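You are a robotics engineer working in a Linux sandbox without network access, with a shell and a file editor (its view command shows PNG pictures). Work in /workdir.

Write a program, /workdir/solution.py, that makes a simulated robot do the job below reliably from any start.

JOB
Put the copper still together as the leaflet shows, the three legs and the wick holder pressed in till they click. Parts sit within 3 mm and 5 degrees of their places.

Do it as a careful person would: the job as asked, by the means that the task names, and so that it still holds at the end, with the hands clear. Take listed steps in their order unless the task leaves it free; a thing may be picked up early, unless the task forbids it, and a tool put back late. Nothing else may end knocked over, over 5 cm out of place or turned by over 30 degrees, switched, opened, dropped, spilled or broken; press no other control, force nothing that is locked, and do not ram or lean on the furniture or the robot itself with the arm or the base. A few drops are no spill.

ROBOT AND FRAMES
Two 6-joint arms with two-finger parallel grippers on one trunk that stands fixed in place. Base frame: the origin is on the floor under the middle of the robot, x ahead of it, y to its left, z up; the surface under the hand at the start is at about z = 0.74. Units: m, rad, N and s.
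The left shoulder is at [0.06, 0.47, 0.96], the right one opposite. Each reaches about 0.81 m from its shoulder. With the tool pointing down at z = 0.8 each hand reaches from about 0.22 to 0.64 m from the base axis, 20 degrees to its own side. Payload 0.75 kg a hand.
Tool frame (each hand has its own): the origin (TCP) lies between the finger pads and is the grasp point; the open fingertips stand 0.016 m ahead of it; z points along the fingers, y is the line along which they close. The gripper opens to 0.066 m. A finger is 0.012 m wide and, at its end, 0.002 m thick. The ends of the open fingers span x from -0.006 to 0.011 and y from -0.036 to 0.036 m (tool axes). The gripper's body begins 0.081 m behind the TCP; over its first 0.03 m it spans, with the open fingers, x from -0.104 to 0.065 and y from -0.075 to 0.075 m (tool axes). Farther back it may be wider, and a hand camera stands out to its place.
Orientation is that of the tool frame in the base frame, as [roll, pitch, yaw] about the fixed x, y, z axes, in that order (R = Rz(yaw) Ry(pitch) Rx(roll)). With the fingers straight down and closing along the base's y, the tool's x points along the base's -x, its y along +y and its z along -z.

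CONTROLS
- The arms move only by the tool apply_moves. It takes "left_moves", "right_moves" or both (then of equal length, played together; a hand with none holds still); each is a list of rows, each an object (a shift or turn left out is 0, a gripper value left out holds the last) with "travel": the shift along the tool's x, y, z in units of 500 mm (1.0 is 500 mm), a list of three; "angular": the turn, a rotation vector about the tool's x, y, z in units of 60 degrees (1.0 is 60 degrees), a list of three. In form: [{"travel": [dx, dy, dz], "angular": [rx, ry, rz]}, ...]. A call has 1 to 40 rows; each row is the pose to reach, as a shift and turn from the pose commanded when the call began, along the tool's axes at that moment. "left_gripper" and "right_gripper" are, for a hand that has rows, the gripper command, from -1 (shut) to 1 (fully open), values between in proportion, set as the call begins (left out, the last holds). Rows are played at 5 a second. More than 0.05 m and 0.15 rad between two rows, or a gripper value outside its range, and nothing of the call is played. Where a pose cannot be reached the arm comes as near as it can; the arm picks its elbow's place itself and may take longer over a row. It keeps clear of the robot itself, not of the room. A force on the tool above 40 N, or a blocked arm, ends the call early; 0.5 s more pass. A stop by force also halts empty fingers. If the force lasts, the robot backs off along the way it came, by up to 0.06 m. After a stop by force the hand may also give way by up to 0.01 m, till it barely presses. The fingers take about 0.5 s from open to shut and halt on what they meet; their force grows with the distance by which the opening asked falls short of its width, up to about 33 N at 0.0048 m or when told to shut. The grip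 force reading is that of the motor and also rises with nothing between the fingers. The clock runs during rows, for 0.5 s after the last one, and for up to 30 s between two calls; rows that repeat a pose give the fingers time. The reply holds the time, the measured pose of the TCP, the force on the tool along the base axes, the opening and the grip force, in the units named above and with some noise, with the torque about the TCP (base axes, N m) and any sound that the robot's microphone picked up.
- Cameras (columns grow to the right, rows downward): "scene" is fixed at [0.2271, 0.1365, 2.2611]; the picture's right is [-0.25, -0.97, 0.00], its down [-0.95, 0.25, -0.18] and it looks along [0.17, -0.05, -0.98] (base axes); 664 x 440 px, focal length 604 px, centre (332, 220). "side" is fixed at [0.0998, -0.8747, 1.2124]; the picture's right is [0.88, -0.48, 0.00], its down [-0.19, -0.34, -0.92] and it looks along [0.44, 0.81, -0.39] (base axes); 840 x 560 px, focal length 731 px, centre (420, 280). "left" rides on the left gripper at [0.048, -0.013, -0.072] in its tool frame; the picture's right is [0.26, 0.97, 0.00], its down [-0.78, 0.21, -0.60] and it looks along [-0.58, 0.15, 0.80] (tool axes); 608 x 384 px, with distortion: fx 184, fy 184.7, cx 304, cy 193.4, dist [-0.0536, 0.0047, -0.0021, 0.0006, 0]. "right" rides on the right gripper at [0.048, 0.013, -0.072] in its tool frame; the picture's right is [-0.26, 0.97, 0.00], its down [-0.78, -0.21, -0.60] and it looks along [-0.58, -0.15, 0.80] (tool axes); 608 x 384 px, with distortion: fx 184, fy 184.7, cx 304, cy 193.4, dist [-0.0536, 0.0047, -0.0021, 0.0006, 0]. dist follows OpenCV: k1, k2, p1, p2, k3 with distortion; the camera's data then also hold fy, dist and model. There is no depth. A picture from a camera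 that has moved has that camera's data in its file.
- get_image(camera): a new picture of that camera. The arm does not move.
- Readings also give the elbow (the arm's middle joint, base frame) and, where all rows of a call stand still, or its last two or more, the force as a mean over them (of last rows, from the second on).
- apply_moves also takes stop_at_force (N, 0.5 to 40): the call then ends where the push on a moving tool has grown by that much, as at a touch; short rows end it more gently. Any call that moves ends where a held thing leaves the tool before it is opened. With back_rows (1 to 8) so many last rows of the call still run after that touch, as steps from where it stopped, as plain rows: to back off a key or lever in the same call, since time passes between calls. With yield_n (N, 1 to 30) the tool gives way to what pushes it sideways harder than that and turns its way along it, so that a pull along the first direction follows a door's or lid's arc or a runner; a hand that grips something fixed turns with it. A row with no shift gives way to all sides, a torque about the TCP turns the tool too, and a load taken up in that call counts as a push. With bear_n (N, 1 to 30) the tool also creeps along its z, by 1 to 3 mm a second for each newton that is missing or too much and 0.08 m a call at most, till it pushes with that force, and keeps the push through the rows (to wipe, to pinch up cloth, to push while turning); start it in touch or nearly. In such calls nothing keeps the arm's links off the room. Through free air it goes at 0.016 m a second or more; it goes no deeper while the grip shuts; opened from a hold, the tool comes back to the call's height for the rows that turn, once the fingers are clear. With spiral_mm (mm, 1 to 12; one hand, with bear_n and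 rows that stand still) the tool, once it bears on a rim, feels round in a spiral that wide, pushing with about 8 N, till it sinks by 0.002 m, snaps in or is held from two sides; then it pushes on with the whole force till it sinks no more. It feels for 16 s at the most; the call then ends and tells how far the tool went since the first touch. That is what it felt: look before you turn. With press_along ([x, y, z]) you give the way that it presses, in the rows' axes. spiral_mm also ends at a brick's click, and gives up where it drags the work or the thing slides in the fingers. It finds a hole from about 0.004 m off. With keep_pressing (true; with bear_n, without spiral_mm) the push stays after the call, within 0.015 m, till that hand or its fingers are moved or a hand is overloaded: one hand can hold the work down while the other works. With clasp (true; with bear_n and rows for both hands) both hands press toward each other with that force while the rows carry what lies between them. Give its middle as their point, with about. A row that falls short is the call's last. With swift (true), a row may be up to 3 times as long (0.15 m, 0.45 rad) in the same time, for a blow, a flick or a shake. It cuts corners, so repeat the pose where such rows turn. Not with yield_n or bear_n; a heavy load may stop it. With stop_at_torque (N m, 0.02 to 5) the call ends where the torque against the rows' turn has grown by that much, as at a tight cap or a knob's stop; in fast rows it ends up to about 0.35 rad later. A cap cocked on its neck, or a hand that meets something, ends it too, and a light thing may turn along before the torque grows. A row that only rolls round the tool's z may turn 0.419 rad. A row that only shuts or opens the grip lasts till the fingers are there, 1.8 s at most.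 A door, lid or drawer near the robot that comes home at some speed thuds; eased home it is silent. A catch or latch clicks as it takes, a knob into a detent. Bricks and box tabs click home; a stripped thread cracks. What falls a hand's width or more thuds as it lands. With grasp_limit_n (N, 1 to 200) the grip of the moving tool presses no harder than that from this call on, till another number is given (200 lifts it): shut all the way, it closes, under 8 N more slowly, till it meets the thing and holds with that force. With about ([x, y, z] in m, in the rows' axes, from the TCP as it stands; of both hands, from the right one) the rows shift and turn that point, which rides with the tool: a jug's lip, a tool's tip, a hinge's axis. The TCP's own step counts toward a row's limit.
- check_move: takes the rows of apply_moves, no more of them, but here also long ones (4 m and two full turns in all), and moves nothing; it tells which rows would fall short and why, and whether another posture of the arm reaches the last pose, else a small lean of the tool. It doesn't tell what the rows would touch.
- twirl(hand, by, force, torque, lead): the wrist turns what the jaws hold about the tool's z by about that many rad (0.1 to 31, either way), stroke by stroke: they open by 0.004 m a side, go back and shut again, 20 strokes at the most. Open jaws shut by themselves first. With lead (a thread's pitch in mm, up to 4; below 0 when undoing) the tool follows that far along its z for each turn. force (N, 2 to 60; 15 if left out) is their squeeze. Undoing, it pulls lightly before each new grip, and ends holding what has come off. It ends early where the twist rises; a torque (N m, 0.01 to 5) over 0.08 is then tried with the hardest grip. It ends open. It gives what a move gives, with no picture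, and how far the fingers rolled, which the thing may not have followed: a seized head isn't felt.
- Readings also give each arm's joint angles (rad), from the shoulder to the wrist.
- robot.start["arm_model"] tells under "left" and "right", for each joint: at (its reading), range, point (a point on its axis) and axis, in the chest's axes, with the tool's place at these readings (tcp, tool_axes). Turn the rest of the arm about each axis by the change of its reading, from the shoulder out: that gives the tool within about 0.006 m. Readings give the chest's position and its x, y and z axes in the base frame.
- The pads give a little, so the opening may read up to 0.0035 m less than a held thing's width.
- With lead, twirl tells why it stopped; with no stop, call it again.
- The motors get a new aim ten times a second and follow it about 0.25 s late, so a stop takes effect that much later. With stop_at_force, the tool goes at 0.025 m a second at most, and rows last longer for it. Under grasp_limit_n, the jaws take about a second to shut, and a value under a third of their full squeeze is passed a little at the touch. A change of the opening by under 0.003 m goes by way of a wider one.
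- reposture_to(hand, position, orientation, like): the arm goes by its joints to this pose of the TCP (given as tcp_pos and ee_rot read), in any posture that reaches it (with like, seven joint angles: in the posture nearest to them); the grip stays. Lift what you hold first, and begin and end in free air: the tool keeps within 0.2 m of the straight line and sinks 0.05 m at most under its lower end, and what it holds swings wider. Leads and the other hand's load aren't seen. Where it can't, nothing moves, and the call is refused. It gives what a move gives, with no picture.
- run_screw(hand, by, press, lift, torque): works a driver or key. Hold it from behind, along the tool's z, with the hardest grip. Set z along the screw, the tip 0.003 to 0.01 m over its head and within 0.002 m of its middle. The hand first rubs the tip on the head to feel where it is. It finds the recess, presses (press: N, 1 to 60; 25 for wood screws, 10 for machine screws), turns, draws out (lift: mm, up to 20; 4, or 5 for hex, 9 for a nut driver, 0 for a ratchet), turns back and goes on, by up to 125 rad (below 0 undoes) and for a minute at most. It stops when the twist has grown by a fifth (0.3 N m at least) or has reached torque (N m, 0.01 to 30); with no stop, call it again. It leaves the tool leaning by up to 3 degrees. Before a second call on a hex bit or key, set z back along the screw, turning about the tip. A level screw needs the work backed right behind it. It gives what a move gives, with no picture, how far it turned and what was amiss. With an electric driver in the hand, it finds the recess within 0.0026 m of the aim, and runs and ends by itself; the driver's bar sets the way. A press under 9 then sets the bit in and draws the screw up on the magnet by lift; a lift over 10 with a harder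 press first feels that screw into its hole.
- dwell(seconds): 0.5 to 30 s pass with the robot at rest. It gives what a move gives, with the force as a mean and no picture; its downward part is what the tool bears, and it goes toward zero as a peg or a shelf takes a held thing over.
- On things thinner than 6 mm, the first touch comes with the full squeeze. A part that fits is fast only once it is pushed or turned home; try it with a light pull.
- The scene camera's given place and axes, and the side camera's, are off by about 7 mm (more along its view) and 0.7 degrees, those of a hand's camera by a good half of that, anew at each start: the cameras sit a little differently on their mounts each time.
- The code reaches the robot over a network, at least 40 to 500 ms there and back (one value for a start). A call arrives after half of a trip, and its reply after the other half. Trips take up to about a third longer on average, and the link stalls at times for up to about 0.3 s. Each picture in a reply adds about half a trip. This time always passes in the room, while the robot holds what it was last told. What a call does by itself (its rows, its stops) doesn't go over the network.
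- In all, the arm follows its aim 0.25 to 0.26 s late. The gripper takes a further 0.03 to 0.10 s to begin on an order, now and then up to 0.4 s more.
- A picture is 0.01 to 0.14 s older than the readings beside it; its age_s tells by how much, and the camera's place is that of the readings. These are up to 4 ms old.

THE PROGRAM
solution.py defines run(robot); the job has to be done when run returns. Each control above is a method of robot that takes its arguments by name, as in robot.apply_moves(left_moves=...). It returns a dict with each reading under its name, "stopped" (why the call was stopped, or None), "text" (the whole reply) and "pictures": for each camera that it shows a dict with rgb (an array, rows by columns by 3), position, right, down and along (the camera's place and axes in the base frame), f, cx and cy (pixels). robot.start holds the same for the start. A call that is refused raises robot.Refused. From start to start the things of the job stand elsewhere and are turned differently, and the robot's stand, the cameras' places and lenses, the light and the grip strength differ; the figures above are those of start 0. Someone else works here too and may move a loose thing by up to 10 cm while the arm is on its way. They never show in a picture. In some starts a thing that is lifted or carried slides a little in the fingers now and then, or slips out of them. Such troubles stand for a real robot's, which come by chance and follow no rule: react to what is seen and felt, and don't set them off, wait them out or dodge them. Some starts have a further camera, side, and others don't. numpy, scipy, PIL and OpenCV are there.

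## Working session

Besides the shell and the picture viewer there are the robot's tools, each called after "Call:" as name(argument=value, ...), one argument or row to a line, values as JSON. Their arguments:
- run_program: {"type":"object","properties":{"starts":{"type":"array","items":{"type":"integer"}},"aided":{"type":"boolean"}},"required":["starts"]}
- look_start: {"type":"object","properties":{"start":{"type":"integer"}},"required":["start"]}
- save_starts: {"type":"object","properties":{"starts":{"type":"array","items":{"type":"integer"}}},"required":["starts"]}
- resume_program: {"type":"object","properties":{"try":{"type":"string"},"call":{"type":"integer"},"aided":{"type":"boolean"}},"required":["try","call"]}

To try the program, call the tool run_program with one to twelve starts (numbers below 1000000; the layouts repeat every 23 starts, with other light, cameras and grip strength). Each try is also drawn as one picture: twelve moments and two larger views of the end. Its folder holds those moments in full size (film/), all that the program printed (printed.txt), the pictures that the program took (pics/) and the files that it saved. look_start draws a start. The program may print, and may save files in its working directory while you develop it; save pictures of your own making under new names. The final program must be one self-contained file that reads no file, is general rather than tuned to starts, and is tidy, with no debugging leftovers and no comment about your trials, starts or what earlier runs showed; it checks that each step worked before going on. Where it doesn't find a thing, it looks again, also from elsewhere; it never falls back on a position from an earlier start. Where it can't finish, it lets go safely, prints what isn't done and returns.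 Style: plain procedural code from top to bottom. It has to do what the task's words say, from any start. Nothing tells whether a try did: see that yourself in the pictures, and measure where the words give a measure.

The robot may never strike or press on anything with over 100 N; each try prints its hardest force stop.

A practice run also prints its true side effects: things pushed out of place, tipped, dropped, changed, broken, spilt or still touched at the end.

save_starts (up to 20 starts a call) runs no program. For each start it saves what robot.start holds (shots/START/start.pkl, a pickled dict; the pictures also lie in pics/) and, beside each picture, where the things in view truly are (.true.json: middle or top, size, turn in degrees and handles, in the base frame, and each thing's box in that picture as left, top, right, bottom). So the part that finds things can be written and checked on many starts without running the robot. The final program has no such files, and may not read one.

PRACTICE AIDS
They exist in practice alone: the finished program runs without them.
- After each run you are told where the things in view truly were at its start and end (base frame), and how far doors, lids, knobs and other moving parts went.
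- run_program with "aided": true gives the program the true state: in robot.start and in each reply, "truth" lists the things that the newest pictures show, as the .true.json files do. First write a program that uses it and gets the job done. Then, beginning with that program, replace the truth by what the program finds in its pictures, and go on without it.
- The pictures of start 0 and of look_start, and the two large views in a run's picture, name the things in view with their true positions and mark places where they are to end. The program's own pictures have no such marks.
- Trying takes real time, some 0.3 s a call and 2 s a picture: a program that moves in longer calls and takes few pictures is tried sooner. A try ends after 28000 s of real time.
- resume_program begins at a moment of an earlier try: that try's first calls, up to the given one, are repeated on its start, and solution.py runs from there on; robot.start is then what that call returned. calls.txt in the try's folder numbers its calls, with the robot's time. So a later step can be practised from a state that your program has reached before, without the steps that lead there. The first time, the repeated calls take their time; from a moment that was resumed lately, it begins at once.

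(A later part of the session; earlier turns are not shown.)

```bash
cd /workdir; cat src/f_plan.py
```

```text
# ---------------------------------------------------------------- room to move

CELL, CORNER, MARGINS = 0.002, np.array([-0.14, -0.9]), np.float32([2, 6, 10, 18, 34]) * np.float32(MM)
# The very tips are left off, so that they may come down on the table.
FINGER_SKIN = np.minimum(np.vstack([skin(FINGERS[1][:1], 0.006), skin(FINGERS[1][1:2], 0.012)]), [1, 1, 0.0143])
GRIPPER_SKIN, LIMB_SKIN, TRUNK_SKIN = skin(GRIPPER + HOUSING, 0.016), skin(LIMB, 0.03), skin(TRUNK, 0.004)
HOME = {'left': np.array([-0.5, -0.6, 2.05, 0, 1.4, 0]), 'right': np.array([0.5, -0.6, 2.05, 0, 1.4, 0])}


def hand_skin(opening, load=None):
    """Points on the gripper, and on what it holds, in the tool's frame."""
    finger = FINGER_SKIN + Y * opening / 2
    carried = [apply(POSE[load], skin(SOLIDS[load], 0.008))] if load else []
    return np.vstack([finger, finger * [1, -1, 1], GRIPPER_SKIN, *carried])


def arm_skin(hand, q, points):
    fore = POSE[hand + ' root'] @ links(q)[1]
    return np.concatenate([apply(tool_at(hand, q), points), apply(fore, LIMB_SKIN)], -2)


def cells(P):
    i, j = np.moveaxis(((P[..., :2] - CORNER) / CELL).astype(int), -1, 0)
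    return np.clip(i, 0, 599), np.clip(j, 0, 899)


def heights(without=(), arm=None, postures=(), opening=0.066):
    """Maps of how high everything stands, each widened by one of the margins. An arm may count too, in some postures."""
    top, disc = np.full((600, 900), TABLE, np.float32), cv2.getStructuringElement(cv2.MORPH_ELLIPSE, (5, 5))
    for q in postures:
        upper = POSE[arm + ' root'] @ links(q)[0] @ frame(R=swing(Z, unit(UPPER_ARM)))
        P = np.vstack([arm_skin(arm, q, hand_skin(opening, None if held(arm) in without else held(arm))), apply(upper, LIMB_SKIN)])
        np.maximum.at(top, cells(P), np.float32(P[:, 2] + 0.01))
    top = cv2.dilate(top, np.ones((15, 15)))
    standing = [name for name in things() if name not in without and PARENT[name] not in HANDS]
    P = np.vstack([TRUNK_SKIN] + [apply(world(name), SKIN[name]) for name in standing])
    np.maximum.at(top, cells(P), np.float32(P[:, 2]))
    maps = [cv2.dilate(top, np.ones((3, 3)))]
    for growth in np.diff(MARGINS):
        maps.append(cv2.dilate(maps[-1], disc, iterations=round(growth / 2 / CELL)))
    return cv2.merge(maps)


def clearance(maps, hand, q, points):
    """For each posture, how far the arm stays above or beside all that is in the maps."""
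    gaps = [np.zeros(0)]
    for k in range(0, len(q), 50):
        P = arm_skin(hand, q[k:k + 50], points)
        room = np.minimum(np.float32(P[..., 2:]) - maps[cells(P)], MARGINS)
        gaps.append(np.maximum.reduce(list(np.moveaxis(room, -1, 0))).min(1))
    return np.concatenate(gaps)


def strain(q):
    """How awkward postures are: twisted, stretched or near a limit."""
    tight = np.maximum(0, 1 - np.minimum(q - LOWEST, HIGHEST - q) / [0.3, 0.1, 0.4, 0.5, 0.3, 0.4])
    return np.where(allowed(q), (q[..., 3] / 1.6) ** 2 + (q[..., 5] / 2.2) ** 2 + 2 * np.sum(tight ** 2, -1), np.inf)


def stride(hand, q):
    """The length of each step between postures, with turns counted at 0.3 m."""
    T = tool_at(hand, q)
    turn = np.arccos(np.clip((np.sum(T[1:, :3, :3] * T[:-1, :3, :3], (1, 2)) - 1) / 2, -1, 1))
    return np.maximum(np.linalg.norm(np.diff(T[:, :3, 3], axis=0), axis=1), 0.3 * turn)


def raised(hand, q, rise):
    """A posture that much higher up, drawn in where the arm doesn't reach straight above."""
    T = frame(Z * rise) @ tool_at(hand, q)
    drawn_in = q - np.eye(6)[1] * rise / np.linalg.norm((T - SHOULDER[hand])[:2, 3])
    return next((up for up in (reach(hand, T), drawn_in, (q + drawn_in) / 2) if allowed(up)), q)


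def find_way(hand, goal):
    """Postures along a free way to a goal, spaced by the room there is; None if there is no such way."""
    maps = heights((), other(hand), [JOINTS[other(hand)]])
    start, points = JOINTS[hand], hand_skin(OPENING[hand], held(hand))
    if not np.isfinite(goal).all():
        return None
    cramped = min(0.002, clearance(heights(), hand, start[None], points)[0])
    ends = np.maximum(clearance(maps, hand, np.array([start, goal]), points), [cramped, 0.002])
    ways = []
    for first in (0, 0.04, 0.09, 0.16, 0.25):
        for last in (0, 0.04, 0.09, 0.16, 0.25):
            a, b = raised(hand, start, first), raised(hand, goal, last)
            drawn_in = np.r_[(a + b)[:1] / 2, HOME[hand][1:3], (a + b)[3:] / 2]
            for via in ([], [raised(hand, (a + b) / 2, 0.08)], [drawn_in], [np.r_[a[:1], drawn_in[1:]], np.r_[b[:1], drawn_in[1:]]]):
                corners = np.array([start, a, *via, b, goal])
                ways.append((np.abs(np.diff(corners, axis=0)) @ [0.5, 0.5, 0.4, 0.15, 0.2, 0.1], corners))
    best = 0.45, None
    for lengths, corners in sorted(ways, key=lambda way: way[0].sum()):
        leg, u = spread(np.ceil(lengths / 0.02 + 1e-6).astype(int))
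        q = np.vstack([start, corners[leg] + u[:, None] * np.diff(corners, axis=0)[leg], goal])
        T, gap = tool_at(hand, q)[:, :3, 3], clearance(maps, hand, q, points)
        need = np.min([end + 0.25 * np.linalg.norm(T - T[k], axis=1) for end, k in zip(ends, (0, -1))], 0)
        room = np.min(np.where(gap >= need - 0.001, 1, (gap + 0.006) / np.clip(need + 0.006, 0.006, 0.04)))
        if room > best[0]:
            best = room, (q, gap)
        if room > 0.99:
            break
    if best[1] is None:
        return None
    q, gap = best[1]
    rows = np.r_[0, np.cumsum(stride(hand, q) / np.clip(np.minimum(gap[1:], gap[:-1]) + 0.004, 0.012, 0.036) + 1e-6)]
    at_rows = rows[-1] * (1 - (1 - np.linspace(0, 1, int(rows[-1] * 1.15) + 3)[1:]) ** 1.15)
    return np.stack([np.interp(at_rows, rows, column) for column in q.T], 1)


# ---------------------------------------------------------------- where to look from

def lookouts(hand, point, fars, downs, maps):
    """Postures that show a point clear of the fingers: joints, camera places, how good each is."""
    far, down, bearing, roll = (a.ravel() for a in np.meshgrid(fars, np.radians(downs), np.arange(24) * 15 * DEG, [-0.7, 0, 0.7]))
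    T = frame(point) @ about(2, bearing) @ about(1, np.pi - down) @ about(2, roll)
    T[:, :3, 3] -= far[:, None] * T[:, :3, 2]
    q = reach(hand, T @ inv(frame(POSE[hand + ' eye'][:3, 3], rot(-16 * DEG * Y))))
    q, eyes = q[allowed(q)], T[allowed(q), :3, 3]
    gap = clearance(maps, hand, q, hand_skin(0.066, held(hand)))
    merit = 60 * gap - strain(q) - 0.3 * np.abs(q - JOINTS[hand]).max(1)
    return q[gap > 0.017], eyes[gap > 0.017], merit[gap > 0.017]


def visible(bodies, points, eyes):
    """The share of some points that each eye sees."""
    return np.mean([cast(bodies, p, unit(eyes - p))[0] > np.linalg.norm(eyes - p, axis=1) for p in points], 0)


# ---------------------------------------------------------------- how to hold a part

PINCH = np.array([3.0, 0, 9]) * MM
LEANS = np.r_[0, np.outer([10, 18, 25, 32, 40, 47, 55, 65, 78, 90, 105, 120, 135, 150, 165], [1, -1]).ravel(), 180]
FAR_LEANS = np.outer([40, 44, 48, 52, 56, 60], [1, -1]).ravel()
BACK_LEANS = np.outer([120, 124, 128, 132, 136, 140, 150, 165], [1, -1]).ravel()


def grips_at(site, width, turns=(0,), leans=LEANS, cost=0.0, short=0.0):
    """Tool poses that pinch a part across the z axis of a site, or that much short of it, each with the part's width
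    there and a cost."""
    poses = [site @ about(2, turn * DEG) @ about(1, np.pi - lean * DEG) @ frame(-PINCH - short * MM * Z) for turn in turns for lean in leans]
    return [(T, width * MM, cost + 2 * (T[2, 2] + 1)) for T in poses]


def ring_grips(leans, **more):
    return sum((grips_at(at(yaw=a) @ at(43.5, 0, 4), 21, (90, -90), leans, **more) for a in (0, 20, 40, 60, 80, 100)), [])


def pipe_grips(x, z, slope, **more):
    return grips_at(at(x, 0, z) @ about(1, (90 + slope) * DEG), 11.4, range(0, 360, 15), np.outer([50, 70, 90, 110, 130], [1, -1]).ravel(), **more)


def clear_of(name, grip):
    """Whether the fingers, opened a little, and the gripper's body stay off the part they are to hold."""
    P = apply(grip[0], hand_skin(min(0.066, grip[1] + 0.005)))
    P = P[np.linalg.norm(P - MIDDLE[name], axis=1) < SIZE[name] + 0.01]
    return all(distance(solid, apply(inv(solid['place']), P)).min() > 0.0005 for solid in SOLIDS[name] if solid['hides'])


GRIPS = {'burner': grips_at(at(z=19), 48) + grips_at(at(z=24), 48, leans=FAR_LEANS, cost=1, short=4)
         + grips_at(at(z=38), 22, leans=FAR_LEANS, cost=2, short=1),
         'wick holder': grips_at(at(z=14.5), 23.6) + grips_at(at(z=26.5), 6.8, cost=3)
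         + grips_at(at(z=4), 12, leans=BACK_LEANS, cost=2, short=3),
         **{leg: grips_at(at(z=66), 16) + grips_at(at(z=62), 16, leans=LEANS[9:], cost=0.5, short=3) for leg in LEGS},
         'ring': ring_grips(LEANS[:13]) + ring_grips([0], cost=1, short=3.7) + ring_grips([12, -12], cost=1.5, short=4.9),
         'pot': grips_at(at(z=63), 56.8),
         'grid': grips_at(at(z=23), 14) + grips_at(at(z=1), 50, leans=LEANS[13:], cost=3),
         'column': grips_at(at(z=33), 56.8),
         'onion head': grips_at(at(z=50), 19) + grips_at(at(z=48), 19, leans=LEANS[13:], cost=1, short=3)
         + grips_at(at(z=3), 50.8, leans=BACK_LEANS, cost=3, short=3),
         'bottle': grips_at(at(z=29), 36) + grips_at(at(z=57), 17.6, cost=0.3),
         'funnel': grips_at(at(z=34), 38) + grips_at(at(z=28.5), 38, leans=BACK_LEANS, cost=1, short=3)
         + grips_at(at(z=4), 8.6, leans=BACK_LEANS, cost=2),
         'bracket': grips_at(at(0, 52, 21), 21.8, (0, 180)) + grips_at(at(0, 52, 21), 21.8, (90, -90), cost=0.3)
         + grips_at(at(0, 52, 24), 30.8, (45, 135, 225, 315), FAR_LEANS, cost=3)
         + grips_at(at(0, 52, 5), 21.8, (90, -90), BACK_LEANS, cost=2)
         + sum((grips_at(at(yaw=a) @ at(0, 32.9, 7.6), 6.2, (0, 180), LEANS[:13], cost=12) for a in (-65, -40, 40, 65)), [])
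         + sum((grips_at(at(yaw=a) @ at(0, 32.9, 0), 6.2, (0, 180), BACK_LEANS, cost=12) for a in (-90, -65, 65, 90)), []),
         'cooling pot': grips_at(at(z=65), 57.4),
         'coil': grips_at(at(z=82), 19) + grips_at(at(z=35), 50, cost=3),
         'pipe': pipe_grips(-8, 47.6, 9.6) + pipe_grips(-42, 49.9, -3.6, cost=1) + pipe_grips(22, 42.5, 9.6, cost=1)
         + pipe_grips(-8, 47.6, 9.6, cost=1, short=3),
         'thermometer': grips_at(at(z=21), 30) + grips_at(at(z=18.5), 30, leans=LEANS[11:], cost=0.3)
         + grips_at(at(z=14.5), 30, leans=BACK_LEANS, cost=1, short=3)}
GRIPS = {name: [np.array(column) for column in zip(*[grip for grip in grips if clear_of(name, grip)])] for name, grips in GRIPS.items()}


def likenesses(name):
    """The turns about its own z that leave a part as it is."""
    count = 36 if name in ROUND else 3 if name == 'ring' else 1
    return about(2, np.arange(count) * 2 * np.pi / count)


def way_out(T):
    """The way up from a grip that keeps a part between the fingers."""
    return unit(Z - T[..., 2:3, 1] * T[..., :3, 1])


def way_up(name):
    """The way to lift a part: straight up, or at a slant if it would take a loose neighbour along."""
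    near = [part for part in PARTS if PARENT.get(part, 'lost') is None and np.linalg.norm(centre(part) - centre(name)) < 0.15]

    def room(way):
        P = np.vstack([apply(frame(way * rise) @ world(name), SKIN[name]) for rise in np.arange(1, 7) * 0.008])
        return min([distance(solid, apply(inv(world(part) @ solid['place']), P)).min()
                    for part in near for solid in SOLIDS[part] if solid['hides']], default=1)

    return Z if name in HOLDERS or room(Z) > 0 else max([Z, *unit(2 * Z + level(np.arange(8) * 45 * DEG))], key=room)


def openings(width):
    """How far to open the fingers about a part, with room to spare and without."""
    return np.minimum(0.066, width + np.array([0.016, 0.008]))


def opening_at(hand, q, name, width):
    """The wider of the two openings, if there is room for it in that posture."""
    wide, narrow = openings(width)
    return wide if clearance(heights([name]), hand, q[None], hand_skin(wide))[0] > 0.003 else narrow


def grip_merits(hand, T, width, maps, rise=0.05):
    """How good tool poses are for coming down to from that high; minus infinity where they won't do."""
    merit, above = np.full(len(T), -np.inf), T.copy()
    above[:, :3, 3] += rise * way_out(T)
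    q, over = reach(hand, T), reach(hand, above)
    cost = np.maximum(strain(q), strain(over)) + 10 * (np.abs(q - over).max(1) > 0.8)
    wide, narrow = (hand_skin(opening) for opening in openings(width))
    k = np.flatnonzero(cost < 6)
    k = k[clearance(maps, hand, q[k], narrow) > 0.0019]
    gap = clearance(maps, hand, (q + over)[k] / 2, narrow)
    merit[k] = np.where(gap > 0.0019, -cost[k] - 0.01 / np.maximum(np.minimum(gap, clearance(maps, hand, q[k], wide)), 0.002), -np.inf)
    return merit


def grip_table(hand, name, pose, maps, rise=0.05, wanted=True):
    """For each grip of a part at a pose: how good it is at best, and the tool's pose in the part's frame for that."""
    poses, widths, _ = GRIPS[name]
    G = likenesses(name) @ poses[:, None]
    T = pose @ G
    merit = np.full(G.shape[:2], -np.inf)
    for width in np.unique(widths):
        k = (T[..., 2, 2] < 0.1) & ((widths == width) & wanted)[:, None]
        if k.any():
            merit[k] = grip_merits(hand, T[k], width, maps, rise)
    return merit.max(1), G[np.arange(len(G)), merit.argmax(1)]


def resting_poses(name, maps, far_from=(), steady=True):
    """Poses in which a part could be put by for a moment, on flat spots with room round them, among the trays and the base."""
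    floors = np.vstack([apply(world(floor), SKIN[floor]) for floor in FLOORS if floor in POSE])
    between = cv2.fillConvexPoly(np.zeros(maps.shape[:2], np.uint8), cv2.convexHull(np.int32(cells(floors)[::-1]).T.copy()), 1)
    table = cv2.dilate(between, np.ones((25, 25)))
    room = np.max([cv2.distanceTransform(table * (np.abs(maps[..., 0] - floor) < 0.003), cv2.DIST_L2, 5)
                   for floor in (TABLE, TABLE + 0.008)], 0) * CELL
    spots = BENCH[room[cells(BENCH)] > 0.006]
    merit = np.minimum(room[cells(spots)] - SIZE[name], 0.03) - 0.07 * np.linalg.norm(spots - [0.36, 0], axis=1)
    for point in far_from:
        merit[np.linalg.norm(spots - point[:2], axis=1) < 0.19] = -np.inf
    for _ in range(12):
        spot = spots[merit.argmax()]
        merit[np.linalg.norm(spots - spot, axis=1) < 0.06] = -np.inf
        for tilt in [tilt for tilt in [0] * (name != 'pipe' or not steady) + other_rests(name) if tilt < 2.5]:
            for yaw in np.arange(1 if name in ROUND and tilt == 0 else 12) * 30 * DEG:
                pose = frame([*spot, ground(spot) + rest_height(name, tilt)]) @ about(2, yaw) @ about(0, tilt) @ frame(-MIDDLE[name])
                P = apply(pose, SKIN[name])
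                low = P[:, 2] < P[:, 2].min() + 0.011
                if room[cells(P[low])].min() > 0.006 and np.all(P[~low, 2] > maps[cells(P[~low])][:, 2]):
                    yield pose


def grip_tables(name, maps):
    """For each hand, the tables for taking a part from where it is and for putting it on its seat."""
    return ({hand: grip_table(hand, name, squared(world(name)), maps, wanted=hand != PARENT[name]) for hand in HANDS},
            {hand: grip_table(hand, name, seat(name), maps, STEPS[name][2] * MM + 0.022)[0] - GRIPS[name][2] for hand in HANDS})


def best_plan(name, first, merits, pose):
    total, hand = max([(first[hand][0] + merits[hand], hand) for hand in HANDS], key=lambda pair: pair[0].max())
    return total.max(), dict(hand=hand, grip=first[hand][1][total.argmax()], width=GRIPS[name][1][total.argmax()], halfway=pose)


def plans_by_table(name, first, last, maps, far_from):
    """Plans to put a part by where a new grip takes it to its seat, or at least does better."""
    for pose in resting_poses(name, maps, far_from):
        here = {hand: grip_table(hand, name, pose, maps, wanted=np.isfinite(np.maximum(first[hand][0], last[hand])))[0] for hand in HANDS}
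        merit, plan = best_plan(name, first, {hand: here[hand] - GRIPS[name][2] / 2 for hand in HANDS}, pose)
        onward = max((here[hand] + last[hand]).max() for hand in HANDS)
        hope = -30 - 10 * angle(pose[:3, 2], Z) - 30 * np.linalg.norm(pose[:2, 3] - [0.36, 0])
        yield merit + max(onward, hope) - 3 - 3 * (name in TOTTERING and pose[2, 2] > 0.99), plan


def plans_by_hand(name, first, last, maps):
    """Plans to hold a part out for the other hand, which takes it at another place and from another side."""
    poses, widths, _ = GRIPS[name]
    tips, bodies = (np.linalg.norm(P - P[:, None], axis=2) for P in (apply(poses, PINCH), apply(poses, -0.12 * Z)))
    apart = 300 * np.minimum(tips, 0.06) + 100 * np.minimum(bodies, 0.22)
    tilts = [EYE] if world(name)[2, 2] > -0.5 else about(0, np.radians([-90, 90]))
    for hand in HANDS:
        taker = other(hand)
        for turn in [about(2, yaw) @ tilt for yaw in np.arange(12) * 30 * DEG for tilt in tilts]:
            pose = frame([0.35, 0, 0.95]) @ turn @ frame(-MIDDLE[name])
            here, grips = grip_table(hand, name, pose, maps, wanted=np.isfinite(first[hand][0]))
            giving = first[hand][0] + here
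            taking = grip_table(taker, name, pose, maps, wanted=np.isfinite(last[taker]))[0] + last[taker]
            promise = giving + np.max(taking + apart, 1)
            for k in [k for k in np.argsort(-promise)[:4] if np.isfinite(promise[k])]:
                held_out = heights([name], hand, [reach(hand, pose @ grips[k])], widths[k])
                onward = grip_table(taker, name, pose, held_out, wanted=np.isfinite(taking))[0] + last[taker]
                plan = dict(hand=hand, grip=first[hand][1][k], width=widths[k], halfway=pose @ grips[k] @ inv(first[hand][1][k]))
                yield giving[k] + onward.max() - 6, dict(plan, held_out=True)


def plan_carry(name, far_from=()):
    """How to take a part to its seat, or else halfway: to a pose from which a new grip does better, or far from
    some points. Gives the hand, its pose in the part's frame, the width there and that halfway pose, or None."""
    holder = PARENT[name] in HANDS and PARENT[name]
    maps = heights([name], holder, [JOINTS[holder]], OPENING[holder]) if holder else heights([name])
    first, last = grip_tables(name, maps)
    best = best_plan(name, first, last, None) if len(far_from) == 0 else (-np.inf, None)
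    if best[0] < -9 and not holder and any(np.isfinite(first[hand][0]).any() for hand in HANDS):
        for choice in plans_by_table(name, first, last, maps, far_from):
            best = max(best, choice, key=lambda choice: choice[0])
            if best[0] > -8:
                break
        if best[0] < -15 and name in HANDED and len(far_from) == 0:
            best = max([best, *plans_by_hand(name, first, last, maps)], key=lambda choice: choice[0])
    trace('plan', name, best[1] and best[1]['hand'], best[0], best[1] and best[1]['halfway'] is not None and best[1]['halfway'][:3, 2:].T.ravel() * 100)
    return best[1] if np.isfinite(best[0]) else None


def in_the_way(name):
    """The fewest loose parts without which the hands would get at a part and at its seat."""
    def free(gone):
        first, last = grip_tables(name, heights([name, *gone]))
        return max(first[hand][0].max() for hand in HANDS) + max(last[hand].max() for hand in HANDS) > -np.inf

    gone = [part for part in PARTS if part != name and PARENT.get(part, 'lost') is None]
    if not free(gone):
        return []
    for part in sorted(gone, key=lambda part: (part not in HOLDERS, -np.linalg.norm(centre(part) - centre(name)))):
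        if free(set(gone) - {part}):
            gone.remove(part)
    return gone


# ---------------------------------------------------------------- the leaflet's steps: what each part sits on, where, how deep

STEPS = {'burner': ('base', at(*POT_AXIS, 16.8), 5.4), 'wick holder': ('burner', at(z=30), 8),
         **{leg: ('base', at(*POT_AXIS + hole, 11), 11.2) for leg, hole in zip(LEGS, LEG_HOLES)},
         'ring': ('base', at(*POT_AXIS, 89.2), 9), 'pot': ('ring', at(z=-2.7), 7.7), 'grid': ('pot', at(z=54.4), 15.6),
         'column': ('pot', at(z=60), 10), 'onion head': ('column', at(z=35.4), 10.6),
         'bottle': ('base', at(*COOLER_AXIS, 17), 5.2), 'funnel': ('bottle', at(z=46.5), 13.5),
         'bracket': ('base', at(*COOLER_AXIS, 140.6), 33.4), 'cooling pot': ('bracket', at(z=-36.3), 43.9),
         'coil': ('cooling pot', at(z=14.4), 63.6), 'pipe': ('coil', at(-72.5, 0, 78.5), 9.5),
         'thermometer': ('pipe', at(-72.5, 0, 56.1), 13.7)}
HANDED = ('funnel', 'bracket', 'pipe')
CLICKING, TOTTERING = ('wick holder', *LEGS), ('wick holder', 'funnel', 'cooling pot', 'thermometer', *LEGS)
FEET = {name: np.zeros((1, 3)) for name in PARTS}
FEET.update(ring=np.c_[LEG_HOLES, np.zeros(3)] * MM, bracket=np.array([[0, 52, 0], [0, 26, 0]]) * MM,
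            pipe=np.array([[-72.5, 0, 27.7], [72.5, 0, 0]]) * MM)


def squared(T, within=4):
    """A pose set upright if it is so within some degrees."""
    return T if angle(T[:3, 2], Z) > within * DEG else frame(T[:3, 3], swing(T[:3, 2], Z) @ T[:3, :3])


def seat(name):
    """Where a part belongs, on its support as that stands now. The pipe spans from the onion head to the coil."""
    support, place, _ = STEPS[name]
    if name == 'pipe':
        head, coil = apply(world('onion head'), Z * 0.053), apply(world('coil'), Z * 0.088)
        return frame((head + coil) / 2 - Z * 0.0234) @ about(2, heading(coil - head))
    return squared(world(support) @ place, 90)
```

```bash
cd /workdir; cat src/g_move.py
```

```text
# ---------------------------------------------------------------- moving the arms
# Friction leaves each joint behind its AIM by some slack, on the side it came from, so the aims lead by as much.

BAND, EASE = np.array([2.2, 3.5, 5.3, 3, 3.7, 3.3]) * 1e-3, np.array([1, 0.7, 2.5, 2, 3, 3]) * 1e-3
SAG = np.array([0, 10, 2, 0, 4, 0]) * 1e-3
MOUNT = {'left': frame((0.0483, -0.0128, -0.0727), rot((-0.5437, -0.4187, 1.2642))),
         'right': frame((0.0482, 0.0129, -0.0724), rot((-0.4481, -0.5824, 1.7593)))}
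STIFFNESS = np.array([150, 240, 240, 25, 90, 10])
AIM, BIAS, READ, CLICKED = {}, {}, {}, set()


def slack(q):
    """How far friction holds each joint back; the shoulder's grows with the arm's reach."""
    out = np.linalg.norm(apply(links(q)[1], Z * FOREARM)[..., :2], axis=-1, keepdims=True)
    return BAND + 0.034 * out * np.eye(6)[1]


def listen(reply):
    if 'snap' in reply.get('text', ''):
        CLICKED.update(name for name in map(held, HANDS) if name in CLICKING)
    return reply


def note(reply):
    """Takes in the readings of a reply."""
    listen(reply)
    for hand in HANDS:
        roll, pitch, yaw = reply[hand + '_ee_rot']
        READ[hand] = frame(reply[hand + '_tcp_pos']) @ about(2, yaw) @ about(1, pitch) @ about(0, roll)
        q = joints_for(inv(SHOULDER[hand]) @ READ[hand] @ screw(BIAS[hand]))
        if np.isnan(q).any():
            q = np.delete(reply[hand + '_joint angles'], 2) * ([-1, 1, 1, -1, 1, -1] if hand == 'left' else 1)
        if np.abs(q - JOINTS.get(hand, q)).max() > 0.005:
            loosen(hand, np.abs(q - JOINTS[hand]).max())
        JOINTS[hand], OPENING[hand] = q, reply[hand + '_opening']
        if held(hand) and OPENING[hand] < 0.0025:
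            forget(held(hand))
    return reply


def send(robot, hand, aims, **options):
    """Plays rows through some joint aims."""
    for k in range(0, len(aims), 40):
        rows = [dict(travel=(D[:3, 3] / 0.5).tolist(), angular=(rotvec(D[:3, :3]) / (60 * DEG)).tolist())
                for D in inv(links(AIM[hand] - SAG)[2]) @ links(np.array(aims[k:k + 40]) - SAG)[2]]
        reply = note(robot.apply_moves(**{hand + '_moves': rows}, **options))
        AIM[hand] = aims[k + len(rows) - 1]
        if reply['stopped']:
            AIM[hand] = JOINTS[hand] + SAG
            break
    return reply


def follow(robot, hand, postures, touching=False, **options):
    """Takes an arm through some postures, first taking up the slack of the joints that turn back."""
    postures = np.vstack([JOINTS[hand], postures])
    if not np.isfinite(postures).all():
        return dict(stopped='out of reach', text='')
    k = np.arange(len(postures))
    lead = slack(postures) * np.tanh((postures[np.minimum(k + 2, k[-1])] - postures[np.maximum(k - 4, 0)]) / EASE)
    aims = postures + lead
    aims = np.vstack([AIM[hand], aims[int(np.abs(aims[0] - AIM[hand]).max() < 0.009):]])
    while stride(hand, aims).max() > 0.042:
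        step, u = spread(np.ceil(stride(hand, aims) / 0.04 + 1e-6).astype(int))
        aims = np.vstack([aims[0], aims[step] + (u + 0.5 / np.bincount(step)[step])[:, None] * np.diff(aims, axis=0)[step]])
    reply = send(robot, hand, [*aims[1:], aims[-1]], **options)
    if not touching:
        # Part of any miss is chance and passes, so after a short move only part of it is laid to the aim.
        AIM[hand] = AIM[hand] + min(1, 0.4 + 3 * np.ptp(postures, axis=0).max()) * (JOINTS[hand] + lead[-1] - AIM[hand])
    return reply


def glide(robot, hand, T, step=0.008, **options):
    """Takes the tool along a straight line."""
    start = world(hand)
    count = int(max(np.linalg.norm((T - start)[:3, 3]), 0.15 * np.linalg.norm(rotvec(inv(start)[:3, :3] @ T[:3, :3]))) / step) + 1
    return follow(robot, hand, reach(hand, np.array([blend(start, T, (k + 1) / count) for k in range(count)])), **options)


def go(robot, hand, goal):
    """Takes an arm to a posture round whatever is in the way."""
    if np.abs(goal - JOINTS[hand]).max() < 0.02:
        return True
    way = find_way(hand, goal)
    return way is not None and not follow(robot, hand, way)['stopped']


def travel(robot, hand, goal, *then):
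    """Like go, but the other arm is sent home if it bars the way or the postures that are to follow."""
    postures, points = np.array([goal, *then]), hand_skin(0.066, held(hand))
    if not np.isfinite(postures).all():
        return False
    maps = heights(things(), other(hand), [JOINTS[other(hand)]])
    alone = clearance(heights(things()), hand, postures, points)
    if np.any(clearance(maps, hand, postures, points) < np.minimum(alone, 0.017) - 0.001) or find_way(hand, goal) is None:
        go(robot, other(hand), HOME[other(hand)])
    return go(robot, hand, goal)


def grip(robot, hand, opening):
    """Sets the fingers while the arm holds still, and waits until they have opened that far or have shut and stand still."""
    for _ in range(5):
        before = OPENING[hand]
        reply = send(robot, hand, [AIM[hand]] * 2, **{hand + '_gripper': float(opening / 0.033 - 1)})
        if abs(OPENING[hand] - opening) < 0.002 or opening == 0 and abs(OPENING[hand] - before) < 0.001:
            break
    return reply


def push(robot, hand, point, force):
    """Leads the joints by as much as makes the tool push straight down on a point with that force."""
    give = joint_twists(JOINTS[hand]).T @ np.r_[-Z, cross(point - SHOULDER[hand][:3, 3], -Z)] * force / STIFFNESS
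    aim = JOINTS[hand] + give + slack(JOINTS[hand]) * np.tanh(give / EASE)
    return send(robot, hand, [(AIM[hand] + aim) / 2, aim, aim, aim])


def withdraw(robot, hand, rise=0.05):
    """Lifts what a hand holds, or lifts it clear of what is between its open fingers, as far as the arm reaches."""
    way = way_up(held(hand)) if held(hand) else way_out(world(hand))
    for share in (1, 0.7, 0.4):
        T = frame(share * rise * way) @ world(hand)
        if allowed(reach(hand, T)):
            return glide(robot, hand, T)
    return follow(robot, hand, [raised(hand, JOINTS[hand], rise)])


# ---------------------------------------------------------------- looking

ASIDE = {hand: HOME[hand] * [-1.2, 1, 1, 1, 1, 1] for hand in HANDS}
TOUR = ((0.45, 0.2), (0.6, 0.16), (0.68, 0.38), (0.52, 0.42), (0.34, 0.42), (0.34, 0.14), (0.46, 0.02))
MISSES, USUAL, DONE = {}, {}, set()


def snap(robot, camera):
    """A new view. A hand's picture also gives that hand's pose more finely than the readings do."""
    picture = listen(robot.get_image(camera=camera))['pictures'][camera]
    if camera in HANDS:
        T = camera_pose(picture) @ inv(MOUNT[camera])
        BIAS[camera] = 0.5 * (BIAS[camera] + twist_of(inv(READ[camera]) @ T))
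        q = joints_for(inv(SHOULDER[camera]) @ T)
        JOINTS[camera] = q if np.isfinite(q).all() else JOINTS[camera]
    elif camera + ' eye' not in POSE:
        enter(camera + ' eye', camera_pose(picture), (5, 5, 8), 0.6)
    return make_view(camera, picture)


def seek(views, name):
    """Lets a thing be farther off, in the ways that it can move, and searches for it. Gives its entries among the errors."""
    if PARENT[name] in HANDS:
        doubt(name, (5, 1, 5), (2, 8, 2), inv(POSE[name]) @ frame(PINCH))
    else:
        doubt(name, *(((2, 2, 0), 1) if name in DONE else (4, 8) if name in PARTS else ((6, 6, 0), (0, 0, 3))))
    names = [part for part in things() if rides_with(part, name)]
    trials = [best_fit(views, names, 10, (18, 10, 5, 3))]
    for slide in (-12, -8, -4, 4, 8) if name in PARTS and name not in DONE else ():
        x = np.zeros(len(COV))
        x[SLOT[name]][:3] = slide * MM * world(name)[2, :3]
        trials.append(fit(views, names, (7, 4, 3), x))
    return max(trials, key=lambda result: result['score'])['x'][SLOT[name]]


def look(robot, cameras, keen=(), tries=1):
    """Takes pictures and brings the model into line with them. The things in keen get a wider search if they don't fit.
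    Gives the share of each thing's edges that was found."""
    views, names = [snap(robot, camera) for camera in cameras], [name for name in things() if name != 'leaflet']
    result = best_fit(views, names, tries, (6, 3) if tries == 1 else (9, 5, 3))
    for name in keen:
        if result['match'].get(name, 1) < max(0.35, 0.85 * USUAL.get(name, 0.5)) and result['count'][name] > 25:
            kept, x = COV.copy(), result['x'].copy()
            x[SLOT[name]] = seek(views, name)
            wider = fit(views, names, (4, 3), x)
            trace('wider', name, result['match'][name], wider['match'].get(name), wider['score'] - result['score'])
            if wider['match'].get(name, 0) > max(0.43, result['match'][name] + 0.05) and wider['score'] > result['score']:
                result = wider
            else:
                COV[:] = kept
    for name, match in accept(result)['match'].items():
        if result['count'][name] > 50 and match < 0.24:
            MISSES[name] = MISSES.get(name, 0) + 1
        elif result['count'][name] > 50 and match > 0.36:
            MISSES[name], USUAL[name] = 0, max(match, 0.9 * USUAL.get(name, 0))
    return result['match']


def look_at(robot, hand, point, fars=(0.15, 0.2, 0.27), downs=(20, 35, 50), unlike=()):
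    """Brings a hand's camera where it sees a point well, from another side than some given eyes.
    A part that is missing may stand anywhere, so the hand keeps above its height."""
    tallest = max([2 * MIDDLE[name][2] for name in PARTS if name not in POSE], default=0)
    q, eyes, merit = lookouts(hand, point, fars, downs, np.maximum(heights(), np.float32(TABLE + tallest)))
    if len(q):
        near = [name for name in things() if name in PARTS and np.linalg.norm(centre(name) - point) < 0.02]
        bodies = [(SOLIDS[name], world(name)) for name in things() if name not in near and PARENT[name] != hand]
        merit += 4 * visible(bodies, point + 0.012 * np.array([Z, X, -X, Y, -Y]), eyes) - 6 * np.linalg.norm(eyes - point, axis=1)
        for eye in unlike:
            merit += 2.5 * np.minimum(angle(eyes - point, eye - point), 0.7)
    return any(travel(robot, hand, q[k]) for k in np.argsort(-merit)[:3])


def nearer(point):
    return HANDS[int(point[1] < 0)]


def views_of(robot, hand, points, fars, downs, gauged=True):
    """A hand's view of each of some points, each from another side than the one before."""
    eyes = []
    for point in points:
        if look_at(robot, hand, point, fars, downs, eyes):
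            view = snap(robot, hand)
            if gauged:
                accept(best_fit([view], things(), 3, (10, 6, 3)))
            eyes = [world(hand + ' eye')[:3, 3]]
            yield view


def tour(hand):
    return [np.array([x, y if hand == 'left' else -y, TABLE + 0.03]) for x, y in TOUR]


def examine(robot, name, T):
    """Looks from near at a place where a part may be, and takes it into the model if it is there."""
    point = apply(T, MIDDLE[name])
    views = list(views_of(robot, nearer(point), [point] * 3, SIZE[name] + np.array([0.125, 0.155, 0.19]), (15, 30, 42)))
    recognise(name, views, [unroll(view) for view in views], BENCH[np.linalg.norm(BENCH - point[:2], axis=1) < 0.1], [T], True, 15)


def overviews(robot, views):
    """Ever more views of the bench: those at hand, then one from above, then each hand's of its half."""
    if views:
        yield views
    for hand in HANDS:
        travel(robot, hand, ASIDE[hand])
    views = [snap(robot, 'scene')]
    yield views
    for hand in HANDS:
        views = views + list(views_of(robot, hand, tour(hand), (0.26, 0.32), (5, 18, 32)))
        travel(robot, hand, ASIDE[hand])
        yield views


def find(robot, name, views=()):
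    """Looks for a thing anew all over the bench, and for a part from near wherever it seems to be."""
    riders, tried = {part: POSE[part] for part in things() if PARENT[part] == name}, []
    for lost in (*riders, name):
        forget(lost)
    MISSES[name] = 0
    for views in overviews(robot, views):
        sheets = [unroll(view) for view in views]
        if name not in PARTS:
            recognise(name, views, sheets, BENCH, enough=10 if len(views) == 1 else 30)
        for evidence, _, T in ranked(search(name, views, sheets, BENCH, True)) if name in PARTS else ():
            if name not in POSE and evidence > 0 and sum(np.linalg.norm(T[:3, 3] - P) < 0.04 for P in tried) < 1 + (evidence > 10):
                tried += [T[:3, 3]] * (1 + (len(views) > 1))
                trace('examine', name, evidence, T[:3, 3] * 1000, len(views))
                examine(robot, name, T)
        if name in POSE:
            for part, T in riders.items():
                enter(part, T, 1, 1, name)
            return True
    return False


def confirm(robot, name):
    """Looks from two sides, if need be, whether a thing is where the model has it."""
    point, eyes = centre(name), []
    fars, downs = ((0.15, 0.2, 0.27), (20, 35, 50, 65)) if name in PARTS else ((0.26, 0.32), (5, 18, 32))
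    for _ in range(2):
        if look_at(robot, nearer(point), point, fars, downs, eyes):
            eyes.append(world(nearer(point) + ' eye')[:3, 3])
            if look(robot, [nearer(point)], [name]).get(name, 0) > 0.33:
                return True
    return False


def review(robot):
    """Takes a closer look at the things whose edges were missed, and looks for those that are gone."""
    for name in things():
        if name in POSE and MISSES.get(name, 0) > (name in PARTS):
            trace('review', name, MISSES[name])
            place = POSE[name], 1, 1, PARENT[name]
            if not confirm(robot, name) and find(robot, name):
                DONE.discard(name)
            elif name not in POSE and (name in DONE or name in FURNITURE):
                enter(name, *place)  # it is nowhere else, so it is taken to be hidden
            MISSES[name] = 0


def begin(robot):
    """Sets up the model with what is known of any such robot, and swings the arms out of the view from above."""
    for hand in HANDS:
        enter(hand + ' root', SHOULDER[hand], (5, 2, 1.5), (0.3, 0.6, 0.1))
        enter(hand + ' joints', np.zeros(6), (12, 8, 8), (1.8, 1.5, 2.2), hand + ' root')
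        enter(hand + ' flange', EYE, 1, 0.4, hand + ' joints')
        enter(hand, EYE, 0.4, 0.09, hand + ' flange')
        enter(hand + ' eye', MOUNT[hand], (3, 3, 4.5), 0.3, hand)
        BIAS[hand] = np.zeros(6)
    note(robot.start)
    for hand in HANDS:
        AIM[hand] = JOINTS[hand]
        follow(robot, hand, [raised(hand, JOINTS[hand], 0.05), np.r_[JOINTS[hand][:1], HOME[hand][1:]], ASIDE[hand]], **{hand + '_gripper': 1})


def sketch(view):
    """Takes the large things into the model anew from a view from above."""
    for name in ('base', *FURNITURE):
        forget(name)
    sheets = [unroll(view)]
    for name in ('base', *FURNITURE):
        evidence, _, T = ranked(search(name, [view], sheets, BENCH))[0]
        if evidence > 4:
            enter(name, T, (20, 20, 0.2), (0.05, 0.05, 3))
    accept(fit([view], things(), (4, 3)))


def gauge_camera(hand, views):
    """Learns from a hand's views of its fingers, the trays and the base how its arm and camera are off.
    Each view alone makes a guess, and the guess that suits all of them best is taken."""
    floors = [name for name in FLOORS if name in POSE]
    accept(best_fit(views[:2], [hand + ' finger', hand + ' thumb'], 8, (14, 8, 5, 3)))
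    guesses = [best_fit([view], floors, 6, (24, 14, 8))['x'] for view in views]
    result = max((fit(views, floors, (14, 8, 5, 3), x) for x in guesses), key=lambda result: result['score'])
    trace('gauge', hand, result['score'], {k: round(v, 2) for k, v in result['match'].items()})
    accept(result)


def sort_out(views):
    """Makes sense of the views from a tour of the bench, the last of which is from above."""
    sketch(views[-1])
    for hand in HANDS:
        if own := [view for view in views if view['eye'] == hand + ' eye']:
            gauge_camera(hand, own)
    if 'leaflet' in POSE:
        doubt('leaflet', (12, 12, 0), (0, 0, 3))
        accept(best_fit(views, ['leaflet'], 4, (14, 8, 5, 3)))
    sheets = [unroll(view) for view in views]
    for name in FLOORS:
        guesses = [world(name) @ at(x, y) for x, y in ((0, 0), (9, 0), (-9, 0), (0, 9), (0, -9)) if name in POSE]
        recognise(name, views, sheets, BENCH, guesses)
    for name in sorted(PARTS, key=lambda part: (part not in HOLDERS, -SIZE[part])):
        recognise(name, views, sheets, BENCH, [world(tray) @ T for tray, T in HOLDERS.get(name, ()) if tray in POSE])


def survey(robot):
    """Looks over the bench from above and with each hand, and finds the things on it."""
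    sketch(snap(robot, 'scene'))
    views = []
    for hand in HANDS:
        views += views_of(robot, hand, tour(hand), (0.3, 0.34), (5, 18, 32), gauged=False)
        travel(robot, hand, ASIDE[hand])
    views.append(snap(robot, 'scene'))
    sort_out(views)
    for name in ('base', *PARTS):
        if name not in POSE:
            find(robot, name, views)
```

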